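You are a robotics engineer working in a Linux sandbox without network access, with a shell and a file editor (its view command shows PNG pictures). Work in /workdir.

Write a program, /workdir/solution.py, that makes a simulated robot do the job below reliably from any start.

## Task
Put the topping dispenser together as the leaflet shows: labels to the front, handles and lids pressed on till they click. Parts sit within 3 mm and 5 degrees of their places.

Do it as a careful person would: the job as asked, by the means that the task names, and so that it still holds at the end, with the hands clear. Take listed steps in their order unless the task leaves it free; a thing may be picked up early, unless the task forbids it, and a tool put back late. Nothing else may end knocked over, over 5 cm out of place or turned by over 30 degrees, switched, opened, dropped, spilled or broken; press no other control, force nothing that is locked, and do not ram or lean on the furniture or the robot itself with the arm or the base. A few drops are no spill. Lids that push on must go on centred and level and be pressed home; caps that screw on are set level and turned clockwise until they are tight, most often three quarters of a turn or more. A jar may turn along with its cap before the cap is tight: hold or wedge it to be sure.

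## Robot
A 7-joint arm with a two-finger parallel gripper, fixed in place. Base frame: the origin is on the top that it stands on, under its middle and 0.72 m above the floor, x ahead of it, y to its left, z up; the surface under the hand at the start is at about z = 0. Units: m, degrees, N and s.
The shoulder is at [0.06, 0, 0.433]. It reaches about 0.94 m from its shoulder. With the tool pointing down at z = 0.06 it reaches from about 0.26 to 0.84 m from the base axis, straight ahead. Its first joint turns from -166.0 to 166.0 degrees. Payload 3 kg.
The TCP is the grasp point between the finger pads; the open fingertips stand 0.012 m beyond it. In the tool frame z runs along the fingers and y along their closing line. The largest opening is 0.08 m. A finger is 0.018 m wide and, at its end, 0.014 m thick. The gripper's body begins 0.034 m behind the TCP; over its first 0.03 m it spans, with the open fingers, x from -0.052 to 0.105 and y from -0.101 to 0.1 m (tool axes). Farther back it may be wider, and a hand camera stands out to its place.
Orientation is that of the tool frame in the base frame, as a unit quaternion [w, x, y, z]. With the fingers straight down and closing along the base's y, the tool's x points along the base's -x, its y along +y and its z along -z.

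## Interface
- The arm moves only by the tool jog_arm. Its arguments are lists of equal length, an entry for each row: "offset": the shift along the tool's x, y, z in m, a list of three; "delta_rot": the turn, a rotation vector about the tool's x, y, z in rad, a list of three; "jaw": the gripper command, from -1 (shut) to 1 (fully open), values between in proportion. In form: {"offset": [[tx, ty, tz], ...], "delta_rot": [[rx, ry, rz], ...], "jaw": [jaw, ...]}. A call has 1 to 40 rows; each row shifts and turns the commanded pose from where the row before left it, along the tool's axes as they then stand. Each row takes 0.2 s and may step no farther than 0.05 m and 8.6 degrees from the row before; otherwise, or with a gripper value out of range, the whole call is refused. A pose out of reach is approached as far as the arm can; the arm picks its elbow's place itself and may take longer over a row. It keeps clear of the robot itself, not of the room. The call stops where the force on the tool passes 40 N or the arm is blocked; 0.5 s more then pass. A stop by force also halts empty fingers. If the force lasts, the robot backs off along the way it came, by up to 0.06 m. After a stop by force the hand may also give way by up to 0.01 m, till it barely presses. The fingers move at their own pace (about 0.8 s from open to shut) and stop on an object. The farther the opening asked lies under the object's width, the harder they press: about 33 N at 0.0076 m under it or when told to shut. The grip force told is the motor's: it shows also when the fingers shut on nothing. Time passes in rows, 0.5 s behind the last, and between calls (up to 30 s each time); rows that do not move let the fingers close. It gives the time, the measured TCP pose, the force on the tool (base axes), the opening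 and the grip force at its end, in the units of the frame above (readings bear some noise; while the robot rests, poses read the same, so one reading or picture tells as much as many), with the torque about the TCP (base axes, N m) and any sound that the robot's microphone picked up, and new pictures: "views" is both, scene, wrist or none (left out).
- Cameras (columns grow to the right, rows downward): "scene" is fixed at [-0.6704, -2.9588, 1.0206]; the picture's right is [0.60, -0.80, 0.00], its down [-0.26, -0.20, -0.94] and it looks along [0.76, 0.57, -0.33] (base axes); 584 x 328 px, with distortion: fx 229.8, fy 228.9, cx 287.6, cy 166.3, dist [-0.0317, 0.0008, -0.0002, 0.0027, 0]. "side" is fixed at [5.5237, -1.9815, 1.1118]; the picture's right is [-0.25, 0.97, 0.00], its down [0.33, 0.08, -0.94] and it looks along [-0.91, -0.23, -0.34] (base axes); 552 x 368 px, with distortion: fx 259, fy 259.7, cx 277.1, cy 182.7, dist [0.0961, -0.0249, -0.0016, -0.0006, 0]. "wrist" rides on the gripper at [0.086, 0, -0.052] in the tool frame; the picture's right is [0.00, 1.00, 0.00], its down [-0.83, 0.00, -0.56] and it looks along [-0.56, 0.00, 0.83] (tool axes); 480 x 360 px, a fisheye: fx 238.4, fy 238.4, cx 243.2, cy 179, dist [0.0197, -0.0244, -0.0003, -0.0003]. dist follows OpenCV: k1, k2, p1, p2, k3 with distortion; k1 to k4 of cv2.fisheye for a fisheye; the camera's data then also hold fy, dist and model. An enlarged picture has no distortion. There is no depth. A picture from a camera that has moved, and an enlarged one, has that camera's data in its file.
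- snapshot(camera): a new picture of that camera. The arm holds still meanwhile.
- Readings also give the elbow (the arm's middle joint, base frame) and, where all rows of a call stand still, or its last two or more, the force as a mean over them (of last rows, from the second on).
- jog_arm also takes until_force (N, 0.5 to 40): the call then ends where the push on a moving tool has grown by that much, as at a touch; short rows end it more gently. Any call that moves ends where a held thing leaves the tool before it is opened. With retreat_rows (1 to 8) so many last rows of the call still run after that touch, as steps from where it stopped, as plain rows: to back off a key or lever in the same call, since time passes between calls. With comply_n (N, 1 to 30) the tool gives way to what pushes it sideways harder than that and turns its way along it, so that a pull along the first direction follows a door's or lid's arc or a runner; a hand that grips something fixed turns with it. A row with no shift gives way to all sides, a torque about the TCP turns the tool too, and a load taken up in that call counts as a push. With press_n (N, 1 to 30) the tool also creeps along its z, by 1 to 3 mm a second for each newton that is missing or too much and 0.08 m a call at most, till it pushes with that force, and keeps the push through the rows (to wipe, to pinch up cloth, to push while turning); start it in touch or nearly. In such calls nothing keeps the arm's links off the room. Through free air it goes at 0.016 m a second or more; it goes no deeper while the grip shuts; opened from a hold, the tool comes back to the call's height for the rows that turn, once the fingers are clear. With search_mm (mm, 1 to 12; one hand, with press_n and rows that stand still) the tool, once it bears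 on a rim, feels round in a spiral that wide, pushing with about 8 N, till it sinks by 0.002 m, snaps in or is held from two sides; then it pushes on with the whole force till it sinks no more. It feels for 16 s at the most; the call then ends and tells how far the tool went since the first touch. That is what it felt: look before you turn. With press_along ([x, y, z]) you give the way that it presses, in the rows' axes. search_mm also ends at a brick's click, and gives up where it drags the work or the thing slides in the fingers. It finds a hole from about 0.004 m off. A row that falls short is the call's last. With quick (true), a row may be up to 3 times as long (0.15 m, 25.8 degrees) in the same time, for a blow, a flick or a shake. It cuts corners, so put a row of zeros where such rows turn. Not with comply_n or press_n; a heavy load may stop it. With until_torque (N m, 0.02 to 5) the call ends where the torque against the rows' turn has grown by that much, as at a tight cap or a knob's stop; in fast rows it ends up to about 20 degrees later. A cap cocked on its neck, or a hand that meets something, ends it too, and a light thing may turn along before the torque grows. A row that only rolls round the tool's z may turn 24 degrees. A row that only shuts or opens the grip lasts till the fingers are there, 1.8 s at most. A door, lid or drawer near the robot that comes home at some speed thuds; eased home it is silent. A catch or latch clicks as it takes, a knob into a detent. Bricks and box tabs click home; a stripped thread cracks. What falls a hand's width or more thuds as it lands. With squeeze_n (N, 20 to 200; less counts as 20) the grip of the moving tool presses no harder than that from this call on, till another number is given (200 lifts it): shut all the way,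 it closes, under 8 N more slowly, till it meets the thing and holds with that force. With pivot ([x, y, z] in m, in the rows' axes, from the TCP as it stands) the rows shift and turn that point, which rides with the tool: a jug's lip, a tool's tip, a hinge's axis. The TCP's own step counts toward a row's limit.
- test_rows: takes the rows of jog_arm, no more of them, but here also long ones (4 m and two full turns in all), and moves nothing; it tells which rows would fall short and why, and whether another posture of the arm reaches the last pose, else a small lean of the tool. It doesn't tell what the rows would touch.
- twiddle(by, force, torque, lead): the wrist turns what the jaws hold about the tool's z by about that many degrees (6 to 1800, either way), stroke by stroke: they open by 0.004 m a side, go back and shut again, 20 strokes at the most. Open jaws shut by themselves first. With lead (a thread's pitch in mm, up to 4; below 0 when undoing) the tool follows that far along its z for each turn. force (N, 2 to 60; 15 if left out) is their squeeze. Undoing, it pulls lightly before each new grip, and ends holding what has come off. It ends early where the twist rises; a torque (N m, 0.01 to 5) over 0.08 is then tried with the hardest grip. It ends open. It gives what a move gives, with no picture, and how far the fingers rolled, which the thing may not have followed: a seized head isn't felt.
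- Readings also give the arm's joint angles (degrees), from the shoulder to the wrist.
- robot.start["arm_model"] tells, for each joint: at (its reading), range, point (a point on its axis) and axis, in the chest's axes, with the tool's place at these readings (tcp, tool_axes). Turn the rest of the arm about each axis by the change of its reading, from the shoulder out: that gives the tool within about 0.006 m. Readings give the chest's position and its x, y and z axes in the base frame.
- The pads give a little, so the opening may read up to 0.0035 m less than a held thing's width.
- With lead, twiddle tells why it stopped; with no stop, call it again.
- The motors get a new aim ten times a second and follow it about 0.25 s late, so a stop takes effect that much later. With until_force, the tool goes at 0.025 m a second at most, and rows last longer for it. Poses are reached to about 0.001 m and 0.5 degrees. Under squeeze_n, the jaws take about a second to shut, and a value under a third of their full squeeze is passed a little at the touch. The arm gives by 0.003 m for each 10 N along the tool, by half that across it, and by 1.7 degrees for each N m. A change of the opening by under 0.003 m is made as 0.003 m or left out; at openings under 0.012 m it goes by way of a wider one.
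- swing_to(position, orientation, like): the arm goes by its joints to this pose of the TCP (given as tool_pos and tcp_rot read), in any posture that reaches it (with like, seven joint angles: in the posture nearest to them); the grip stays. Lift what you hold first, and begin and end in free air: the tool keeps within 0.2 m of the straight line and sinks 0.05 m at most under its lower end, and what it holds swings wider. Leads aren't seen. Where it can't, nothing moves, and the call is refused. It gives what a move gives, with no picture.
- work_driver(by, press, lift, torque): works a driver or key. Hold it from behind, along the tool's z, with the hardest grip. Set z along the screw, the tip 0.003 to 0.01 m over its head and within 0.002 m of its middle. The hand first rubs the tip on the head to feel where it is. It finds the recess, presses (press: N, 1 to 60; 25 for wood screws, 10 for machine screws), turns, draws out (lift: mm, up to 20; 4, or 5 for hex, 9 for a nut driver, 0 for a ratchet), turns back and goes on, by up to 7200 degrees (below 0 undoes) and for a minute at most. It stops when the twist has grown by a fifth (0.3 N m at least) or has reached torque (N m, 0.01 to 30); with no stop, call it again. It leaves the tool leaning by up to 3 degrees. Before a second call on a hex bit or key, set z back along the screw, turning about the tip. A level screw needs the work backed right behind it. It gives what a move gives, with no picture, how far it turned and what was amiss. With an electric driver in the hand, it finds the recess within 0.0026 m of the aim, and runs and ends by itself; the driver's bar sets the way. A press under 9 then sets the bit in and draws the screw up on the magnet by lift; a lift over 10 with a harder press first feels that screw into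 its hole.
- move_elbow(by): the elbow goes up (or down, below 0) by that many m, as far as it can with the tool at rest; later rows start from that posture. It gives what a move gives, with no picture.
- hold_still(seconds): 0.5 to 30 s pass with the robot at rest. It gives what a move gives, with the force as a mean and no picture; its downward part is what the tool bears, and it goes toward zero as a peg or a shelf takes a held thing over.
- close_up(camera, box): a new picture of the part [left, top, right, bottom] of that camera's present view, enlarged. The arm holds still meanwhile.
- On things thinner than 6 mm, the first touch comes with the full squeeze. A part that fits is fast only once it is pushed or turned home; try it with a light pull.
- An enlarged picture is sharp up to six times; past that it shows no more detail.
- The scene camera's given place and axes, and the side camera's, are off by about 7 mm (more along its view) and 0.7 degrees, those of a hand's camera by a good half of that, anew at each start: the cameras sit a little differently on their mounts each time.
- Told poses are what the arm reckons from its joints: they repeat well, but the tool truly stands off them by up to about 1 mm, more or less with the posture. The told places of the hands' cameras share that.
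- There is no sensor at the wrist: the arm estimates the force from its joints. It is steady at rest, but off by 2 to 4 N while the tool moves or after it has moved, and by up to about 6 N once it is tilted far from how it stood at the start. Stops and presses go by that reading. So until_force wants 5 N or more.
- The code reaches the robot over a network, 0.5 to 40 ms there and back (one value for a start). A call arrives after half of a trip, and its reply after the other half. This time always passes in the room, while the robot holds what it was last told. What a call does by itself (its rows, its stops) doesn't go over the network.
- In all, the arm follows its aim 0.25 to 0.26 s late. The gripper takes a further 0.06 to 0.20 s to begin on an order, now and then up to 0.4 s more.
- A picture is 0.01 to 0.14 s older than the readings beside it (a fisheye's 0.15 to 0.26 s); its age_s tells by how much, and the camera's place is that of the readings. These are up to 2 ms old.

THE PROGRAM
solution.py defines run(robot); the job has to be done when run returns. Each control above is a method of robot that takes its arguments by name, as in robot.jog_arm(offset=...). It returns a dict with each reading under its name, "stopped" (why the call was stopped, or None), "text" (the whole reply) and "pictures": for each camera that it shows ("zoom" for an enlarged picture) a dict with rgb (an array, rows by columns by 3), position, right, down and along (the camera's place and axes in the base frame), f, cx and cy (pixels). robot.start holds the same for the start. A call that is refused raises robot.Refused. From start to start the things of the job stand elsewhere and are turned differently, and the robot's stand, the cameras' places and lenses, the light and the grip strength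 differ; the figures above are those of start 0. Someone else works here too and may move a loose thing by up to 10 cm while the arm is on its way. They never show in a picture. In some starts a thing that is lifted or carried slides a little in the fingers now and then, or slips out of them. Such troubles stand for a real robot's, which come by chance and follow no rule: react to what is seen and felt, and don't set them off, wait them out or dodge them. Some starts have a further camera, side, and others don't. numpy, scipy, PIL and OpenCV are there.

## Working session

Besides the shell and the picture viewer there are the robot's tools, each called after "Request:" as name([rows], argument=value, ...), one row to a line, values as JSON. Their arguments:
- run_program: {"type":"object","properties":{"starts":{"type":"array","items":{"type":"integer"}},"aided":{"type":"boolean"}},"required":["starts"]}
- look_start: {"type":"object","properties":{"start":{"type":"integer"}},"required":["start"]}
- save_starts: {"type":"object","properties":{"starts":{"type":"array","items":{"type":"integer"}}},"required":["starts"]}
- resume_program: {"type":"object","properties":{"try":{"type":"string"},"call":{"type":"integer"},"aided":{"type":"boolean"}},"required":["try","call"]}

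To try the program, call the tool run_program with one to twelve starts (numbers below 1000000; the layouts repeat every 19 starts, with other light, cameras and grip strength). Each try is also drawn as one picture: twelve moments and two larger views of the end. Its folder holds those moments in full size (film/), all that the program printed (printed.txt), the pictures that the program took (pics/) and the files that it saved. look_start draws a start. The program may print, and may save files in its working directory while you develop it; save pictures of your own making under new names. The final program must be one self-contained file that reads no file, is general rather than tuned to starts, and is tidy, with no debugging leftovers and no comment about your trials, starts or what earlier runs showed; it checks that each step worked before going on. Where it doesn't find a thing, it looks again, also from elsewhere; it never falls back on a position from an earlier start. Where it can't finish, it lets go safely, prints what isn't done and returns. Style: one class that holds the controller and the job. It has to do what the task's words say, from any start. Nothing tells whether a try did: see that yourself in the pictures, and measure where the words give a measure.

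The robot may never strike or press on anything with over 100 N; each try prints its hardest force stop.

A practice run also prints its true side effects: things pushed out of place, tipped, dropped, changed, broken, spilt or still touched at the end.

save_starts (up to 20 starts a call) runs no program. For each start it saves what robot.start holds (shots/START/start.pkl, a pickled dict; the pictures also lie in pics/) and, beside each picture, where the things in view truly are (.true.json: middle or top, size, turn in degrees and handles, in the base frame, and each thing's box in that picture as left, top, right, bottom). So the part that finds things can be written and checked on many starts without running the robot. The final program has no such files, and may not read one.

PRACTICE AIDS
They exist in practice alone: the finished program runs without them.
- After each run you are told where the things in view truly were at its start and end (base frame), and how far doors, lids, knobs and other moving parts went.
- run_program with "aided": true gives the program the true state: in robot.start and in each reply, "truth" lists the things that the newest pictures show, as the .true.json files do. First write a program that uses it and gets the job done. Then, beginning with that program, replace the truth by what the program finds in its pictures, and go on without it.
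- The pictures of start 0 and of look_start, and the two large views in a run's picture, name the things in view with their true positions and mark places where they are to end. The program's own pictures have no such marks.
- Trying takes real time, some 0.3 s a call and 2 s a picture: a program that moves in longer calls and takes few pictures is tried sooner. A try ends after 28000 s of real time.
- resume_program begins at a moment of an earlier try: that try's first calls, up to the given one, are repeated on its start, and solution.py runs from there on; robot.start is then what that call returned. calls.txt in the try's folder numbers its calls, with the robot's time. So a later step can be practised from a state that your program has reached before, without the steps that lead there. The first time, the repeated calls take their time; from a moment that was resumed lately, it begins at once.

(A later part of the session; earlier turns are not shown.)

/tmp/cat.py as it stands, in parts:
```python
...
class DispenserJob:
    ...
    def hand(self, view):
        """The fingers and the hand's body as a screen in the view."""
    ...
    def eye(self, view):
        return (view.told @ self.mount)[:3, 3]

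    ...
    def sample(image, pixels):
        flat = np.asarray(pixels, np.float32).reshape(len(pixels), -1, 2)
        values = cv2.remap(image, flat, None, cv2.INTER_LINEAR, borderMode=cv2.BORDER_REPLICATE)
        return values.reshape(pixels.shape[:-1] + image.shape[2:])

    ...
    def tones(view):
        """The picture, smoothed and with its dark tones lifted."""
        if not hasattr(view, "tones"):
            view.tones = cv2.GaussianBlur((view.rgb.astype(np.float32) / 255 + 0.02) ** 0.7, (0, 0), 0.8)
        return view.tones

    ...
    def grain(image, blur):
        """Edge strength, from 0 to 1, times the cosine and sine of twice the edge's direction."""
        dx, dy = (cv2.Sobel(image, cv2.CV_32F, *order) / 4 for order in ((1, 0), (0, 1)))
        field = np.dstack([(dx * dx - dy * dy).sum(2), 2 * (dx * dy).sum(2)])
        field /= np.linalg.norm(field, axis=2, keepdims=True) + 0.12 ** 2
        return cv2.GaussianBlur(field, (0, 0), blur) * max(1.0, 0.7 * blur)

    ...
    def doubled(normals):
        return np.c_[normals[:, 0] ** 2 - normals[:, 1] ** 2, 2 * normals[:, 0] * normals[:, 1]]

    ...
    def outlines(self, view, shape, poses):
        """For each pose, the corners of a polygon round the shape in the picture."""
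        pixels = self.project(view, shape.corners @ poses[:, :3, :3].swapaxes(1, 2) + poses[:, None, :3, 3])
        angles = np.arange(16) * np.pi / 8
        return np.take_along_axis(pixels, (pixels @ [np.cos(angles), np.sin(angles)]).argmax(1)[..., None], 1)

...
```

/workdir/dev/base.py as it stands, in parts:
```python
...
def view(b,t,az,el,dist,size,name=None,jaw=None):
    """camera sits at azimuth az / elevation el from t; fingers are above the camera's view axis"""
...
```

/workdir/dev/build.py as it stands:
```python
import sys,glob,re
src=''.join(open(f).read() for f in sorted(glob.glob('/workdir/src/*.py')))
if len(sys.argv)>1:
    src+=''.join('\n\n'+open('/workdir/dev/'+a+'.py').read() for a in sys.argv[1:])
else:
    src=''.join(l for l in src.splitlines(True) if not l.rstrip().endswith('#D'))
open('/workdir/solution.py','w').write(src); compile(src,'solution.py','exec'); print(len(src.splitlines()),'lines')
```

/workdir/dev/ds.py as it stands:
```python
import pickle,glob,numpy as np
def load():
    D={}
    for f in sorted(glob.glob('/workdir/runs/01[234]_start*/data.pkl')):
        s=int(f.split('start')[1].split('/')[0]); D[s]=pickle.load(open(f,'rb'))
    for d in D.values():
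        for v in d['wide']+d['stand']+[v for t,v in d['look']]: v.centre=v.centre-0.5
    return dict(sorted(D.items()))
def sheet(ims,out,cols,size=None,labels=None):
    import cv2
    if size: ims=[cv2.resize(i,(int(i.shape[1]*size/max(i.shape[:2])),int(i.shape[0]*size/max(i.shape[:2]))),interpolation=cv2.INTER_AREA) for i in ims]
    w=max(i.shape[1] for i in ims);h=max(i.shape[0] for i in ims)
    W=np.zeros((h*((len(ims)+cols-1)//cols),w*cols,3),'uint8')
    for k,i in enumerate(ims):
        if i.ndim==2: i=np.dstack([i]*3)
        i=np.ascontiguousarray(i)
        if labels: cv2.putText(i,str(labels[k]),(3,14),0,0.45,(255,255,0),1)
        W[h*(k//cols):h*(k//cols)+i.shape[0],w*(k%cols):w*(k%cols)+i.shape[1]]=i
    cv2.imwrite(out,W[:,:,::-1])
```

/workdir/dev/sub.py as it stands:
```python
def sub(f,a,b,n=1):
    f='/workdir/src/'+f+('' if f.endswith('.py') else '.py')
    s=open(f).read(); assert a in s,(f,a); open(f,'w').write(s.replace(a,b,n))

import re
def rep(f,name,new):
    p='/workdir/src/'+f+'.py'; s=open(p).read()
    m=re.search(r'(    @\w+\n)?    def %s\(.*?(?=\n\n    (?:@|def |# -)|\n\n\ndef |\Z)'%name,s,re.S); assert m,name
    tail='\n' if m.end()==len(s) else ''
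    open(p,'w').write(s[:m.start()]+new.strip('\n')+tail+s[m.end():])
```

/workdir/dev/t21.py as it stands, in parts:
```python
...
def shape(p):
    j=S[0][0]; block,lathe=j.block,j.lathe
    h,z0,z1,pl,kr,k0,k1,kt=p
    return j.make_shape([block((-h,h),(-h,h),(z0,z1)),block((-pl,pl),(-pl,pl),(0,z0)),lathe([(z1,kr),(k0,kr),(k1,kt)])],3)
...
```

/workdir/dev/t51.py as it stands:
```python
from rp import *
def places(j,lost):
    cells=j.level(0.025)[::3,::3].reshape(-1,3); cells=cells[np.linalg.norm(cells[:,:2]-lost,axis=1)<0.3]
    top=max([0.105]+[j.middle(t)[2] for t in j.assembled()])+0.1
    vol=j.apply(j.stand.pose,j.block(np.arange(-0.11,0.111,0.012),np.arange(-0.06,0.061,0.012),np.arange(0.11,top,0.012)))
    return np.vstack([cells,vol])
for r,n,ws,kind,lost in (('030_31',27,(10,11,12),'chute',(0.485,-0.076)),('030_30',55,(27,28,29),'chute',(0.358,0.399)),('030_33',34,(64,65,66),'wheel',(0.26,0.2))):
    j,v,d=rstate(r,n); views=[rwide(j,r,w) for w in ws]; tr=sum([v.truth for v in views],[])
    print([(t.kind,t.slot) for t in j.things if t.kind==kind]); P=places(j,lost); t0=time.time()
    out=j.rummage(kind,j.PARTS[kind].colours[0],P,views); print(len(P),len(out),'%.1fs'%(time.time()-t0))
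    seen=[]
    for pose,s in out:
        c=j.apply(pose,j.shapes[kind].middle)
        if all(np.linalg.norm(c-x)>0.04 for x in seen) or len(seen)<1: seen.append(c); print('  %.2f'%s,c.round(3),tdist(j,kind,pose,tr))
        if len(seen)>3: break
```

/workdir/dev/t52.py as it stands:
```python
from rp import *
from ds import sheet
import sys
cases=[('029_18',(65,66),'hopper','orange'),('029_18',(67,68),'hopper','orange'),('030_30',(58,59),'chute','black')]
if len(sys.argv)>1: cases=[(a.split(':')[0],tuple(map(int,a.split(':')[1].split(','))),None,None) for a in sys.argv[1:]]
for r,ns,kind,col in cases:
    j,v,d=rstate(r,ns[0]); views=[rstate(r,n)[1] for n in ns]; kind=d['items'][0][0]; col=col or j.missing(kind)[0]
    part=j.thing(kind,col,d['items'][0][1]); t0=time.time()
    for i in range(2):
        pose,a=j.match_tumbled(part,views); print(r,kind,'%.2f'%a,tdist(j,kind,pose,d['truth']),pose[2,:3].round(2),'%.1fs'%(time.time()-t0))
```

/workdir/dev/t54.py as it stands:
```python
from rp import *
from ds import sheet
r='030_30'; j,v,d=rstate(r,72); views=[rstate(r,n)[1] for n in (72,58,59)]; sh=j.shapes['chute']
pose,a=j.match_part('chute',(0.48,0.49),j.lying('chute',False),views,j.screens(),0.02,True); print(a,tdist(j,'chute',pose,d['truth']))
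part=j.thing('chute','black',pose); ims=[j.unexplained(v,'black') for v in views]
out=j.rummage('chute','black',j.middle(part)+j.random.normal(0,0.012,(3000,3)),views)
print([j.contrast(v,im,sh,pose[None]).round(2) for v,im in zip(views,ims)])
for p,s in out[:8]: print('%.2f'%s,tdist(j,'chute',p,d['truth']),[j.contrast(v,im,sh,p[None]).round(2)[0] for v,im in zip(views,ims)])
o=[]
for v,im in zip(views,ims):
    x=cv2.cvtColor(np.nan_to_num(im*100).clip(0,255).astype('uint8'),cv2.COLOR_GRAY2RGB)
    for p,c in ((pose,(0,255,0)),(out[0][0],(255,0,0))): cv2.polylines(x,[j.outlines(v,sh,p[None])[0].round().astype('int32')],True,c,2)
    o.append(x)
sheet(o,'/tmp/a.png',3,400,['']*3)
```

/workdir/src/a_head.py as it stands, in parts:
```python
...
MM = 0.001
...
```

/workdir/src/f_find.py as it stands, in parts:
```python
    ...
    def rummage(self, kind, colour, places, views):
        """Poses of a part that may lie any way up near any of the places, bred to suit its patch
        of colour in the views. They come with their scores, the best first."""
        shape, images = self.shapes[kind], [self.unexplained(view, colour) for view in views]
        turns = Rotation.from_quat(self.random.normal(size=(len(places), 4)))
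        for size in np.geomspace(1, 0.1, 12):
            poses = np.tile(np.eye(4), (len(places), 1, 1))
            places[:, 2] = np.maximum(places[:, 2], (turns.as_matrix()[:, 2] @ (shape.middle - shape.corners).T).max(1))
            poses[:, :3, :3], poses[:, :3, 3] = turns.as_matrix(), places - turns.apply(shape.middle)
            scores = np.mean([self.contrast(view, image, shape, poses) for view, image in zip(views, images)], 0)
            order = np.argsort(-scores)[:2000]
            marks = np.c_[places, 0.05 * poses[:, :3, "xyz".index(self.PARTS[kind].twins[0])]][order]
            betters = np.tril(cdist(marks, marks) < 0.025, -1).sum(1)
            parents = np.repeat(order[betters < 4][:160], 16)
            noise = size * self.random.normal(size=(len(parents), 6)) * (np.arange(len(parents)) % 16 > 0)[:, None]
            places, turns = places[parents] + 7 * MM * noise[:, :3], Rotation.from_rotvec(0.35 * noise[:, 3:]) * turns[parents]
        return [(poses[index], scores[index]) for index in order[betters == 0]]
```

View /tmp/a.png

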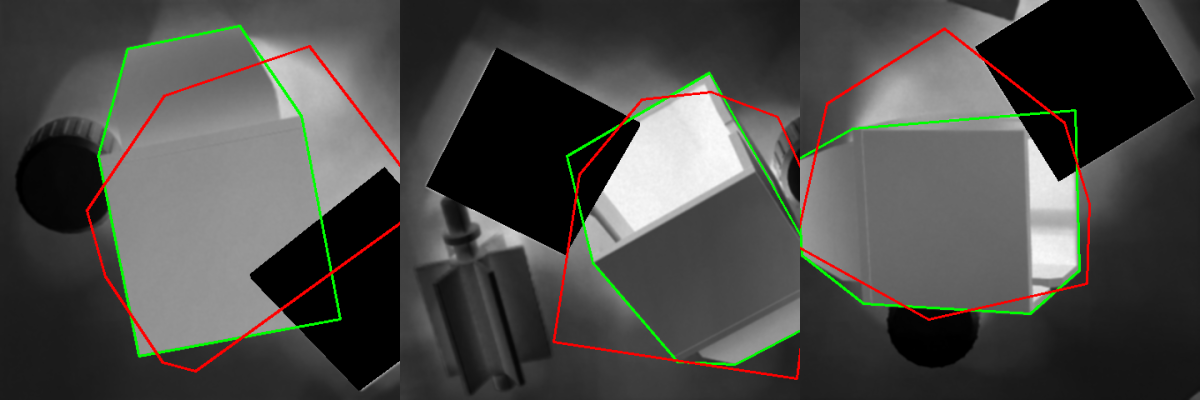

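```bash
cd /workdir; export OMP_NUM_THREADS=1; python3 - <<'E'
import sys,re; sys.path.insert(0,'dev')
from sub import *
rep('f_find','contrast','''
    def contrast(self, view, image, field, shape, poses):
        """For each pose, how much higher the image is just inside the shape's outline than just
        outside, and how well the outline follows the edges in the field."""
        corners = self.outlines(view, shape, poses)
        sides, centres = np.roll(corners, -1, 1) - corners, corners.mean(1, keepdims=True)
        spokes = np.hstack([corners + share * sides - centres for share in (0.25, 0.75)])
        sides = np.hstack([sides, sides])
        lengths = np.linalg.norm(sides, axis=2) + 1e-9
        steps = sum(np.nan_to_num(self.sample(image, centres + (1 - share) * spokes)
                                  - self.sample(image, centres + (1 + share) * spokes)).clip(-0.4, 0.4)
                    for share in (0.04, 0.12, 0.35))
        ways = self.doubled((sides / lengths[..., None]).reshape(-1, 2)).reshape(sides.shape)
        edges = -(self.sample(field, centres + spokes) * ways).sum(2)
        hidden = self.hidden(view, poses[:, :3, :3] @ shape.middle + poses[:, :3, 3], self.hand(view))
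        return ~hidden * np.average(0.5 * steps + 0.5 * edges * (steps > 0), 1, lengths)
''')
sub('f_find',"""        turns = Rotation.from_quat(self.random""","""        pixels = [np.linalg.norm(places.mean(0) - self.eye(view)) / view.f for view in views]
        turns = Rotation.from_quat(self.random""")
sub('f_find',"""            scores = np.mean([self.contrast(view, image, shape, poses) for view, image in zip(views, images)], 0)
""","""            fields = [self.grain(self.tones(view), max(0.8, 6 * MM * size / pixel)) for view, pixel in zip(views, pixels)]
            scores = np.mean([self.contrast(*sight, shape, poses) for sight in zip(views, images, fields)], 0)
""")
sub('f_find',"np.geomspace(1, 0.1, 12)","np.geomspace(1, 0.15, 16)")
E
python3 dev/build.py dbg; cd dev; sed -i 's/,\[j.contrast.*views,ims)\])$/)/; /^print(\[j.contrast/d' t54.py; sed -i "s/^part=j.thing/for s in (0,90): print(j.shake(sh,pose@j.turn('z',s),0,views,(5,5,5,10,10,10),j.screens())[1])\npart=j.thing/" t54.py; python3 t54.py; python3 t52.py; python3 t52.py 030_30:72,58,59; python3 t51.py
```

```text
2002 lines
0.4586571733490546 T[ 1.  1. -0.] t71/71
0.4602506118220787
0.6642691681314935
0.44 T[-3.  2.  5.] t71/69
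0.41 T[-3. 13. 15.] t71/79
0.39 T[13.  7.  8.] t71/57
0.37 T[-4.  3. 18.] t71/45
0.37 T[ 2. 10.  9.] t71/91
0.36 T[ 6.  7. 17.] t71/168
0.35 T[ 5.  7. 22.] t71/142
0.33 T[ 0. 12. 15.] t71/101
029_18 hopper 0.81 T[ 1. -1. -0.] t80/80 [-0.    0.99  0.17] 3.9s
029_18 hopper 0.81 T[ 1. -1. -0.] t80/80 [0.99 0.   0.17] 7.8s
029_18 hopper 0.84 T[ 1. -1. -2.] t80/80 [-0.99  0.    0.17] 3.9s
029_18 hopper 0.84 T[ 1. -1. -2.] t80/80 [0.   0.99 0.17] 7.8s
030_30 chute 0.30 T[ -0.  68. -10.] t71/12 [ 0.2  -0.02  0.98] 5.0s
030_30 chute 0.45 T[21.  2.  4.] t71/90 [0.94 0.33 0.  ] 10.4s
030_30 chute 0.68 T[ 2.  1. -0.] t71/71 [-0.95  0.01  0.33] 8.0s
030_30 chute 0.69 T[ 2.  1. -0.] t71/71 [ 0.95 -0.01  0.33] 16.2s
[('chute', 1)]
4046 38 1.9s
  0.84 [ 0.49 -0.07  0.13] T[ 1. -1. -1.] t33/33
  0.50 [ 0.49 -0.07  0.09] T[ -4.  -8. -46.] t33/18
  0.44 [ 0.49 -0.06  0.05] T[ -2.   4. -86.] t33/64
[('chute', 0)]
3842 42 1.8s
  0.59 [0.47 0.48 0.05] T[ -9. -10.  18.] t71/93
  0.51 [0.36 0.4  0.22] T[ -4. 116. 101.] t0/119
  0.43 [0.44 0.48 0.08] T[-40. -12.  49.] t71/77
  0.39 [0.62 0.29 0.05] T[ 140. -204.   17.] t71/13
[]
4050 33 2.6s
  0.45 [0.34 0.1  0.02] T[2. 2. 1.] t90/91
  0.32 [0.35 0.07 0.06] T[  9. -29.  39.] t90/134
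  0.17 [0.31 0.08 0.03] T[-33. -17.   8.] t90/68
```

```bash
cd /workdir && ls && wc -l src/*
```

```text
bak
dev
pics
runs
shots
solution.py
src
start0
    66 src/a_head.py
    38 src/b_init.py
   227 src/c_geom.py
   119 src/d_shapes.py
   114 src/e_fit.py
   196 src/f_find.py
   304 src/g_plan.py
   385 src/h_look.py
   257 src/i_grasp.py
   236 src/j_act.py
  1942 total
```

```bash
cd /workdir && cat src/a_head.py src/b_init.py src/c_geom.py
```

```text
"""Assembles the topping dispenser with one arm and its wrist camera."""
import itertools
from types import SimpleNamespace

import cv2
import numpy as np
from scipy import ndimage
from scipy.sparse.csgraph import dijkstra
from scipy.spatial import ConvexHull
from scipy.spatial.distance import cdist
from scipy.spatial.transform import Rotation

MM = 0.001


class DispenserJob:
    """Controller and job. Poses are 4x4 matrices in the base frame, in metres and degrees."""

    CELL = 0.004
    CREEP = 0.015
    BLOCKED = 150
    PLAY = 2.2 * MM
    GIVE = 0.3 * MM
    SIDES = ("left", "right")
    ROUNDS = ((0.36, 0), (0.46, -20), (0.3, 20))
    DOWN = np.diag([-1.0, 1.0, -1.0, 1.0])
    LENS = np.array([[0.0, -0.8270, -0.5622, 0.086],
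                     [1.0, 0.0, 0.0, 0.0],
                     [0.0, -0.5622, 0.8270, -0.052],
                     [0.0, 0.0, 0.0, 1.0]])

    # Boxes round each kind of thing: x, y and z limits in mm, and a turn about x in degrees.
    BOUNDS = {
        "stand": [(-105, 105, -40, 63, 0, 105, 0), (-105, 105, -63, 63, 0, 9, 0)],
        "leaflet": [(-212, 212, -86, -76, -48, 260, -30), (-212, 212, 0, 97, 0, 160, 0)],
        "robot": [(-200, 60, -150, 200, 0, 20, 0), (-180, 86, -123, 123, 0, 100, 0), (-170, 98, -45, 45, 100, 520, 0),
                  (-170, 78, -78, 78, 100, 520, 0), (-170, 45, -108, 108, 100, 520, 0)],
        "chute": [(-28, 28, -28, 28, 28, 84, 0), (-22, 22, -22, 22, 0, 28, 0)],
        "wheel": [(-20, 20, -16, 30, -18, 18, 0), (-6, 6, -39, 39, -6, 6, 0)],
        "handle": [(-16, 16, -10, 10, -16, 16, 0)],
        "hopper": [(-28, 28, -28, 28, 0, 95, 0)],
        "lid": [(-28, 28, -28, 28, 0, 10, 0), (-9, 9, -9, 9, 10, 26, 0)],
    }
    # The parts in the leaflet's order. onto, place (mm), way and depth (mm) tell what each goes onto,
    # where, from which side and how far in. twins gives the axis and the step (degrees) of the turns
    # that leave it the same. patch is the height and radius (mm) of its patch of colour. rests lists
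    # which of its directions may point up on the table: the first as it is to be fitted.
    PARTS = {
        "chute": SimpleNamespace(
            colours=("black", "black"), onto="stand", place=(0, 2.65, 77), way=(0, 0, -1), depth=28,
            twins=("z", 180), patch=(48, 34),
            rests=[(0, 0, 1), (1, 0, 0), (0, 1, 0), (0, 0, -1), (0.945, 0, 0.326), (0, 0.945, 0.326)]),
        "wheel": SimpleNamespace(
            colours=("red", "red"), onto="chute", place=(0, -7, 53), way=(0, 0, -1), depth=49,
            twins=("y", 1), patch=(18, 24), rests=[(0, 0, 1)]),
        "handle": SimpleNamespace(
            colours=("white", "white"), onto="wheel", place=(0, -36.3, 0), way=(0, 1, 0), depth=13,
            twins=("y", 1), patch=(12, 17), rests=[(0, 0, 1), (0, -1, 0), (0, 1, 0)]),
        "hopper": SimpleNamespace(
            colours=("green", "orange"), onto="chute", place=(0, 0, 74), way=(0, 0, -1), depth=10,
            twins=("z", 360), patch=(50, 36), rests=[(0, 0, 1), (1, 0, 0), (0, 0, -1)]),
        "lid": SimpleNamespace(
            colours=("black", "black"), onto="hopper", place=(0, 0, 88), way=(0, 0, -1), depth=7,
            twins=("z", 90), patch=(10, 32), rests=[(0, 0, 1), (0, 0, -1), (0.62, 0, -0.78)]),
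    }

    def __init__(self, robot):
        self.robot = robot
        self.heard = ""
        self.jaw = 1.0
        self.note(robot.start)
        arm = robot.start["arm_model"]
        chest = np.array(robot.start["chest position"])
        self.joint_points = np.array(arm["point"]) + chest
        self.joint_axes = np.array(arm["axis"]) / np.linalg.norm(arm["axis"], axis=1, keepdims=True)
        self.joint_zero = np.radians(arm["at"])
        self.joint_range = np.radians(np.array(arm["range"]) + (1, -1))
        self.tool_zero = self.tool.copy()
        self.shoulder = self.joint_points[1]
        self.wide = self.read_picture(robot.start["pictures"]["wrist"])
        self.mount = np.eye(4)

        self.shapes = self.make_shapes()
        self.stand = self.thing("stand", None, self.shift(z=-1.0))
        self.stand_known = False
        self.things = [self.thing("robot", None, self.shift(*self.shoulder[:2])), self.stand]
        self.held = None
        self.grip = None
        self.width = 0.0
        self.taken_at = None
        self.rounds = itertools.cycle(self.ROUNDS)
        self.colours = self.PARTS["hopper"].colours
        self.table = list(self.block((-0.05, 0.05), (-0.05, 0.05), [0])[:, :2])
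        self.lost_at = None
        self.searches = len(self.ROUNDS)
        self.failed = []
        self.random = np.random.default_rng(0)

    @staticmethod
    def thing(kind, colour, pose, slot=None):
        """fronts lists the turns about z that may bring its label to the front; leaning: it lies on something."""
        fronts = [0, 90, 180, 270] if kind == "hopper" else [0]
        return SimpleNamespace(kind=kind, colour=colour, pose=pose, slot=slot, fronts=fronts, leaning=False)

    # ------------------------------------------------------------------ poses

    @staticmethod
    def shift(x=0.0, y=0.0, z=0.0):
        pose = np.eye(4)
        pose[:3, 3] = x, y, z
        return pose

    @staticmethod
    def turn(axis, degrees):
        pose = np.eye(4)
        pose[:3, :3] = Rotation.from_euler(axis, degrees, degrees=True).as_matrix()
        return pose

    @staticmethod
    def screw(step):
        """The pose given by a shift and a rotation vector."""
        pose = np.eye(4)
        pose[:3, :3] = Rotation.from_rotvec(step[3:]).as_matrix()
        pose[:3, 3] = step[:3]
        return pose

    @staticmethod
    def between(a, b):
        """The shift and rotation vector that lead from a to b, in the axes of a."""
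        step = np.linalg.solve(a, b)
        return np.r_[step[:3, 3], Rotation.from_matrix(step[:3, :3]).as_rotvec()]

    @classmethod
    def gap(cls, a, b):
        """Distance and angle between two poses."""
        step = cls.between(a, b)
        return np.linalg.norm(step[:3]), np.degrees(np.linalg.norm(step[3:]))

    @staticmethod
    def apply(pose, points):
        return points @ pose[:3, :3].T + pose[:3, 3]

    def tool_pose(self, place, yaw, tilt=0.0):
        """Fingers down, the camera looking toward yaw; a positive tilt lifts the camera's side."""
        return self.shift(*place) @ self.turn("z", yaw) @ self.DOWN @ self.turn("y", tilt)

    def to_polar(self, pose):
        """Radius, bearing and height about the first joint, the wrist's twist and its lean."""
        x, y = pose[:2, 3] - self.shoulder[:2]
        bearing = np.degrees(np.arctan2(y, x))
        upright = Rotation.from_matrix((pose @ self.DOWN)[:3, :3])
        quat = upright.as_quat()
        yaw = np.degrees(2 * np.arctan2(quat[2], quat[3]))
        lean = (Rotation.from_euler("z", -yaw, degrees=True) * upright).as_rotvec(degrees=True)
        twist = (yaw - bearing + 135) % 360 - 135
        return np.array([np.hypot(x, y), bearing, pose[2, 3], twist, lean[0], lean[1]])

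    def from_polar(self, polar):
        radius, bearing, height, twist, lean_x, lean_y = polar
        lean = self.screw(np.radians([0, 0, 0, lean_x, lean_y, 0]))
        return (self.shift(*self.shoulder[:2], height) @ self.turn("z", bearing)
                @ self.shift(radius) @ self.turn("z", twist) @ lean @ self.DOWN)

    # ------------------------------------------------------------- kinematics

    def forward(self, angles):
        """Tool poses, joint points and joint axes for rows of joint angles in radians."""
        frame = np.tile(np.eye(4), (len(angles), 1, 1))
        points, axes = [], []
        for point, axis, change in zip(self.joint_points, self.joint_axes,
                                       (angles - self.joint_zero).T):
            points.append(frame[:, :3, :3] @ point + frame[:, :3, 3])
            axes.append(frame[:, :3, :3] @ axis)
            joint = np.tile(np.eye(4), (len(angles), 1, 1))
            joint[:, :3, :3] = Rotation.from_rotvec(change[:, None] * axis).as_matrix()
            joint[:, :3, 3] = point - joint[:, :3, :3] @ point
            frame = frame @ joint
        return frame @ self.tool_zero, np.stack(points, 1), np.stack(axes, 1)

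    def solve(self, poses, angles, high, easing=0):
        """Joint angles for the poses from a first guess, no higher than the limits, and whether they
        reach them. In the first rounds, as many as easing tells, the elbow is brought up."""
        low, damping, rounds = self.joint_range[:, 0], (4e-4 if easing else 4e-5), (easing + 10 if easing else 40)
        for index in range(rounds):
            angles = np.clip(angles, low, high)
            tool, points, axes = self.forward(angles)
            turn = poses[:, :3, :3] @ tool[:, :3, :3].transpose(0, 2, 1)
            error = np.c_[poses[:, :3, 3] - tool[:, :3, 3], 0.3 * Rotation.from_matrix(turn).as_rotvec()]
            jacobian = np.concatenate([np.cross(axes, tool[:, None, :3, 3] - points), 0.3 * axes], 2)
            jacobian[np.where(np.einsum("nij,nj->ni", jacobian, error) > 0, angles >= high, angles <= low)] = 0
            inverse = jacobian @ np.linalg.inv(jacobian.transpose(0, 2, 1) @ jacobian + damping * np.eye(6))
            ease = -0.3 * angles * [0, 0, 1, 0, 1, 0, 0] * (index < easing)
            step = np.einsum("nij,nj->ni", inverse, error - np.einsum("nij,ni->nj", jacobian, ease)) + ease
            angles = angles + step * 0.25 / np.abs(step).max(1, keepdims=True).clip(0.25)
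        return np.clip(angles, low, high), np.linalg.norm(error, axis=1) < MM

    def postures(self, poses):
        """Elbow-up joint angles for the poses, and the room left to the limits: in degrees, below 0 if out of reach.

        Close to the robot the elbow has to swing out to a side, which does as much as bending it a little more.
        """
        def room_of(rows, reached, bend):
            gaps = np.minimum(rows - low, high - rows) * [1, 1, 1, 1, 1, 1, 0.5]
            gaps[:, 3] = np.minimum(2 * (farther[3] - bend), bend - np.radians(35))
            gaps[:, 4] = np.radians(108) - np.abs(rows[:, 4])
            return np.where(reached & (rows[:, 1] > np.radians(-65)), np.degrees(gaps.min(1)), -1.0)

        poses = np.array(poses)
        polar = np.array([self.to_polar(pose) for pose in poses])
        guess = np.radians(np.tile([0.0, 15, 0, 125, 0, 40, 0], (len(poses), 1)))
        guess[:, 0], guess[:, 6] = np.radians([polar[:, 1], -polar[:, 3]])
        low, high = self.joint_range.T
        farther = high + np.radians([0, 0, 0, 6.5, 0, 0, 0])
        upright, reached = self.solve(poses, guess, farther, 25)
        bent = np.flatnonzero(reached & (upright[:, 3] > high[3]))
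        angles, room = upright.copy(), room_of(upright, reached, upright[:, 3])
        room[bent] = -1
        for side in (1, -1) if len(bent) else ():
            swung, reached = self.solve(poses[bent], upright[bent] + side * np.array([-0.1, 0, 0.1, 0, 0.05, 0, 0]), high)
            more = room_of(swung, reached, upright[bent, 3])
            better = more > room[bent]
            angles[bent[better]], room[bent[better]] = swung[better], more[better]
        return angles.clip(low, high), room

    def nearby(self, poses):
        """Joint angles for the poses that follow on from the present ones, a step nearer to elbow-up,
        and whether they reach them."""
        change = self.postures(poses)[0] - self.angles
        change *= 0.45 / np.abs(change).max(1, keepdims=True).clip(0.45)
        return self.solve(np.array(poses), self.angles + change, self.joint_range[:, 1])

    # ----------------------------------------------------------------- motion

    def note(self, reply):
        """Takes in the readings of a reply."""
        w, x, y, z = reply["tcp_rot"]
        self.reading = reply
        self.tool = self.shift(*reply["tool_pos"])
        self.tool[:3, :3] = Rotation.from_quat([x, y, z, w]).as_matrix()
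        self.angles = np.radians(reply["joint angles"])
        self.force = np.array(reply.get("mean force", reply["wrist_force"]))
        self.heard += str(reply.get("heard", ""))
        if "heard" in reply["text"] or reply["stopped"]: self.log("  *", reply.get("heard"), str(reply["stopped"])[:90], self.force)  #D

    def rows(self, path):
        """The rows that lead from the first of the poses through the others."""
        steps = np.array([self.between(a, b) for a, b in zip(path, path[1:])])
        return {"offset": steps[:, :3].tolist(), "delta_rot": steps[:, 3:].tolist(), "jaw": [self.jaw] * len(steps)}

    def jog(self, path, rest=0, **options):
        """Runs through the poses and then rests for some rows. False if the arm was stopped or fell short."""
        path = [self.tool, *path]
        path += path[-1:] * rest
        for first in range(0, len(path) - 1, 40):
            batch = path[first:first + 41]
            self.note(self.robot.jog_arm(**self.rows(batch), **options))
            if self.reading["stopped"] or self.gap(self.tool, batch[-1])[0] > 0.02:
                if not self.reading["stopped"]: self.log("SHORT", self.gap(self.tool, batch[-1]), self.to_polar(self.tool), self.reading["text"][:200])  #D
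                return False
        return True

    def move(self, path, rest=0):
        """Like jog, but a stop is an error."""
        arrived = self.jog(path, rest)
        if self.reading["stopped"]:
            raise RuntimeError("the arm was stopped")
        return arrived

    def line(self, start, goal, step=0.02):
        distance, angle = self.gap(start, goal)
        count = int(max(distance / step, angle / 6)) + 1
        whole = self.between(start, goal)
        return [start @ self.screw(whole * (index + 1) / count) for index in range(count)]

    def settle(self, goal, within=0.3 * MM):
        """Steps to the goal until the readings agree with it."""
        for _ in range(4):
            distance, angle = self.gap(self.tool, goal)
            if distance < within and angle < 0.15 + within * 200:
                return True
            self.move(self.line(self.tool, goal), rest=3)
        return self.gap(self.tool, goal)[0] < within + MM

    def set_jaw(self, opening):
        """Opens or shuts the fingers to an opening in metres."""
        self.jaw = float(np.clip(opening / 0.04 - 1, -1, 1))
        self.jog([], rest=4)

    # --------------------------------------------------------------- pictures

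    def read_picture(self, picture):
        pose = self.shift(*picture["position"])
        axes = np.column_stack([picture["right"], picture["down"], picture["along"]])
        pose[:3, :3] = Rotation.from_matrix(axes).as_matrix()
        return SimpleNamespace(rgb=picture["rgb"], told=pose, f=picture["f"],
                               centre=np.array([picture["cx"], picture["cy"]]) - 0.5,
                               dist=picture["dist"] if picture.get("model") == "fisheye" else None,
                               tool=self.tool.copy(), opening=self.reading["grip_width"])

    def snapshot(self):
        return self.read_picture(self.robot.snapshot(camera="wrist")["pictures"]["wrist"])

    def close_up(self, points):
        """An enlarged picture that holds the points."""
        wide = SimpleNamespace(**{**vars(self.wide), "told": self.tool @ self.LENS})
        pixels = self.project(wide, points)
        size = np.array(self.wide.rgb.shape[1::-1])
        low, high = np.clip(pixels.min(0), 0, size), np.clip(pixels.max(0), 0, size)
        half = np.clip((high - low) / 2, 38, 150)
        middle = np.clip((low + high) / 2, half, size - half)
        box = [int(value) for value in (*(middle - half), *(middle + half))]
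        return self.coarser(self.read_picture(self.robot.close_up(camera="wrist", box=box)["pictures"]["zoom"]), points)

    def coarser(self, view, points):
        """The view with no more pixels for each millimetre than the shapes are true to."""
        factor = 4.0 / MM * np.linalg.norm(points.mean(0) - self.eye(view)) / view.f
        if factor < 0.95:
            view.rgb = cv2.resize(view.rgb, None, fx=factor, fy=factor, interpolation=cv2.INTER_AREA)
            view.f, view.centre = view.f * factor, (view.centre + 0.5) * factor - 0.5
        return view

    def project(self, view, points):
        camera = view.told @ self.mount
        local = (points - camera[:3, 3]) @ camera[:3, :3]
        if view.dist is None:
            return view.centre + view.f * local[..., :2] / np.maximum(local[..., 2:], 1e-3)
        radius = np.linalg.norm(local[..., :2], axis=-1, keepdims=True) + 1e-9
        angle = np.minimum(np.arctan2(radius, local[..., 2:]), 1.4)
        bent = angle * np.polyval([*view.dist[::-1], 1], angle ** 2)
        return view.centre + view.f * bent * local[..., :2] / radius
```

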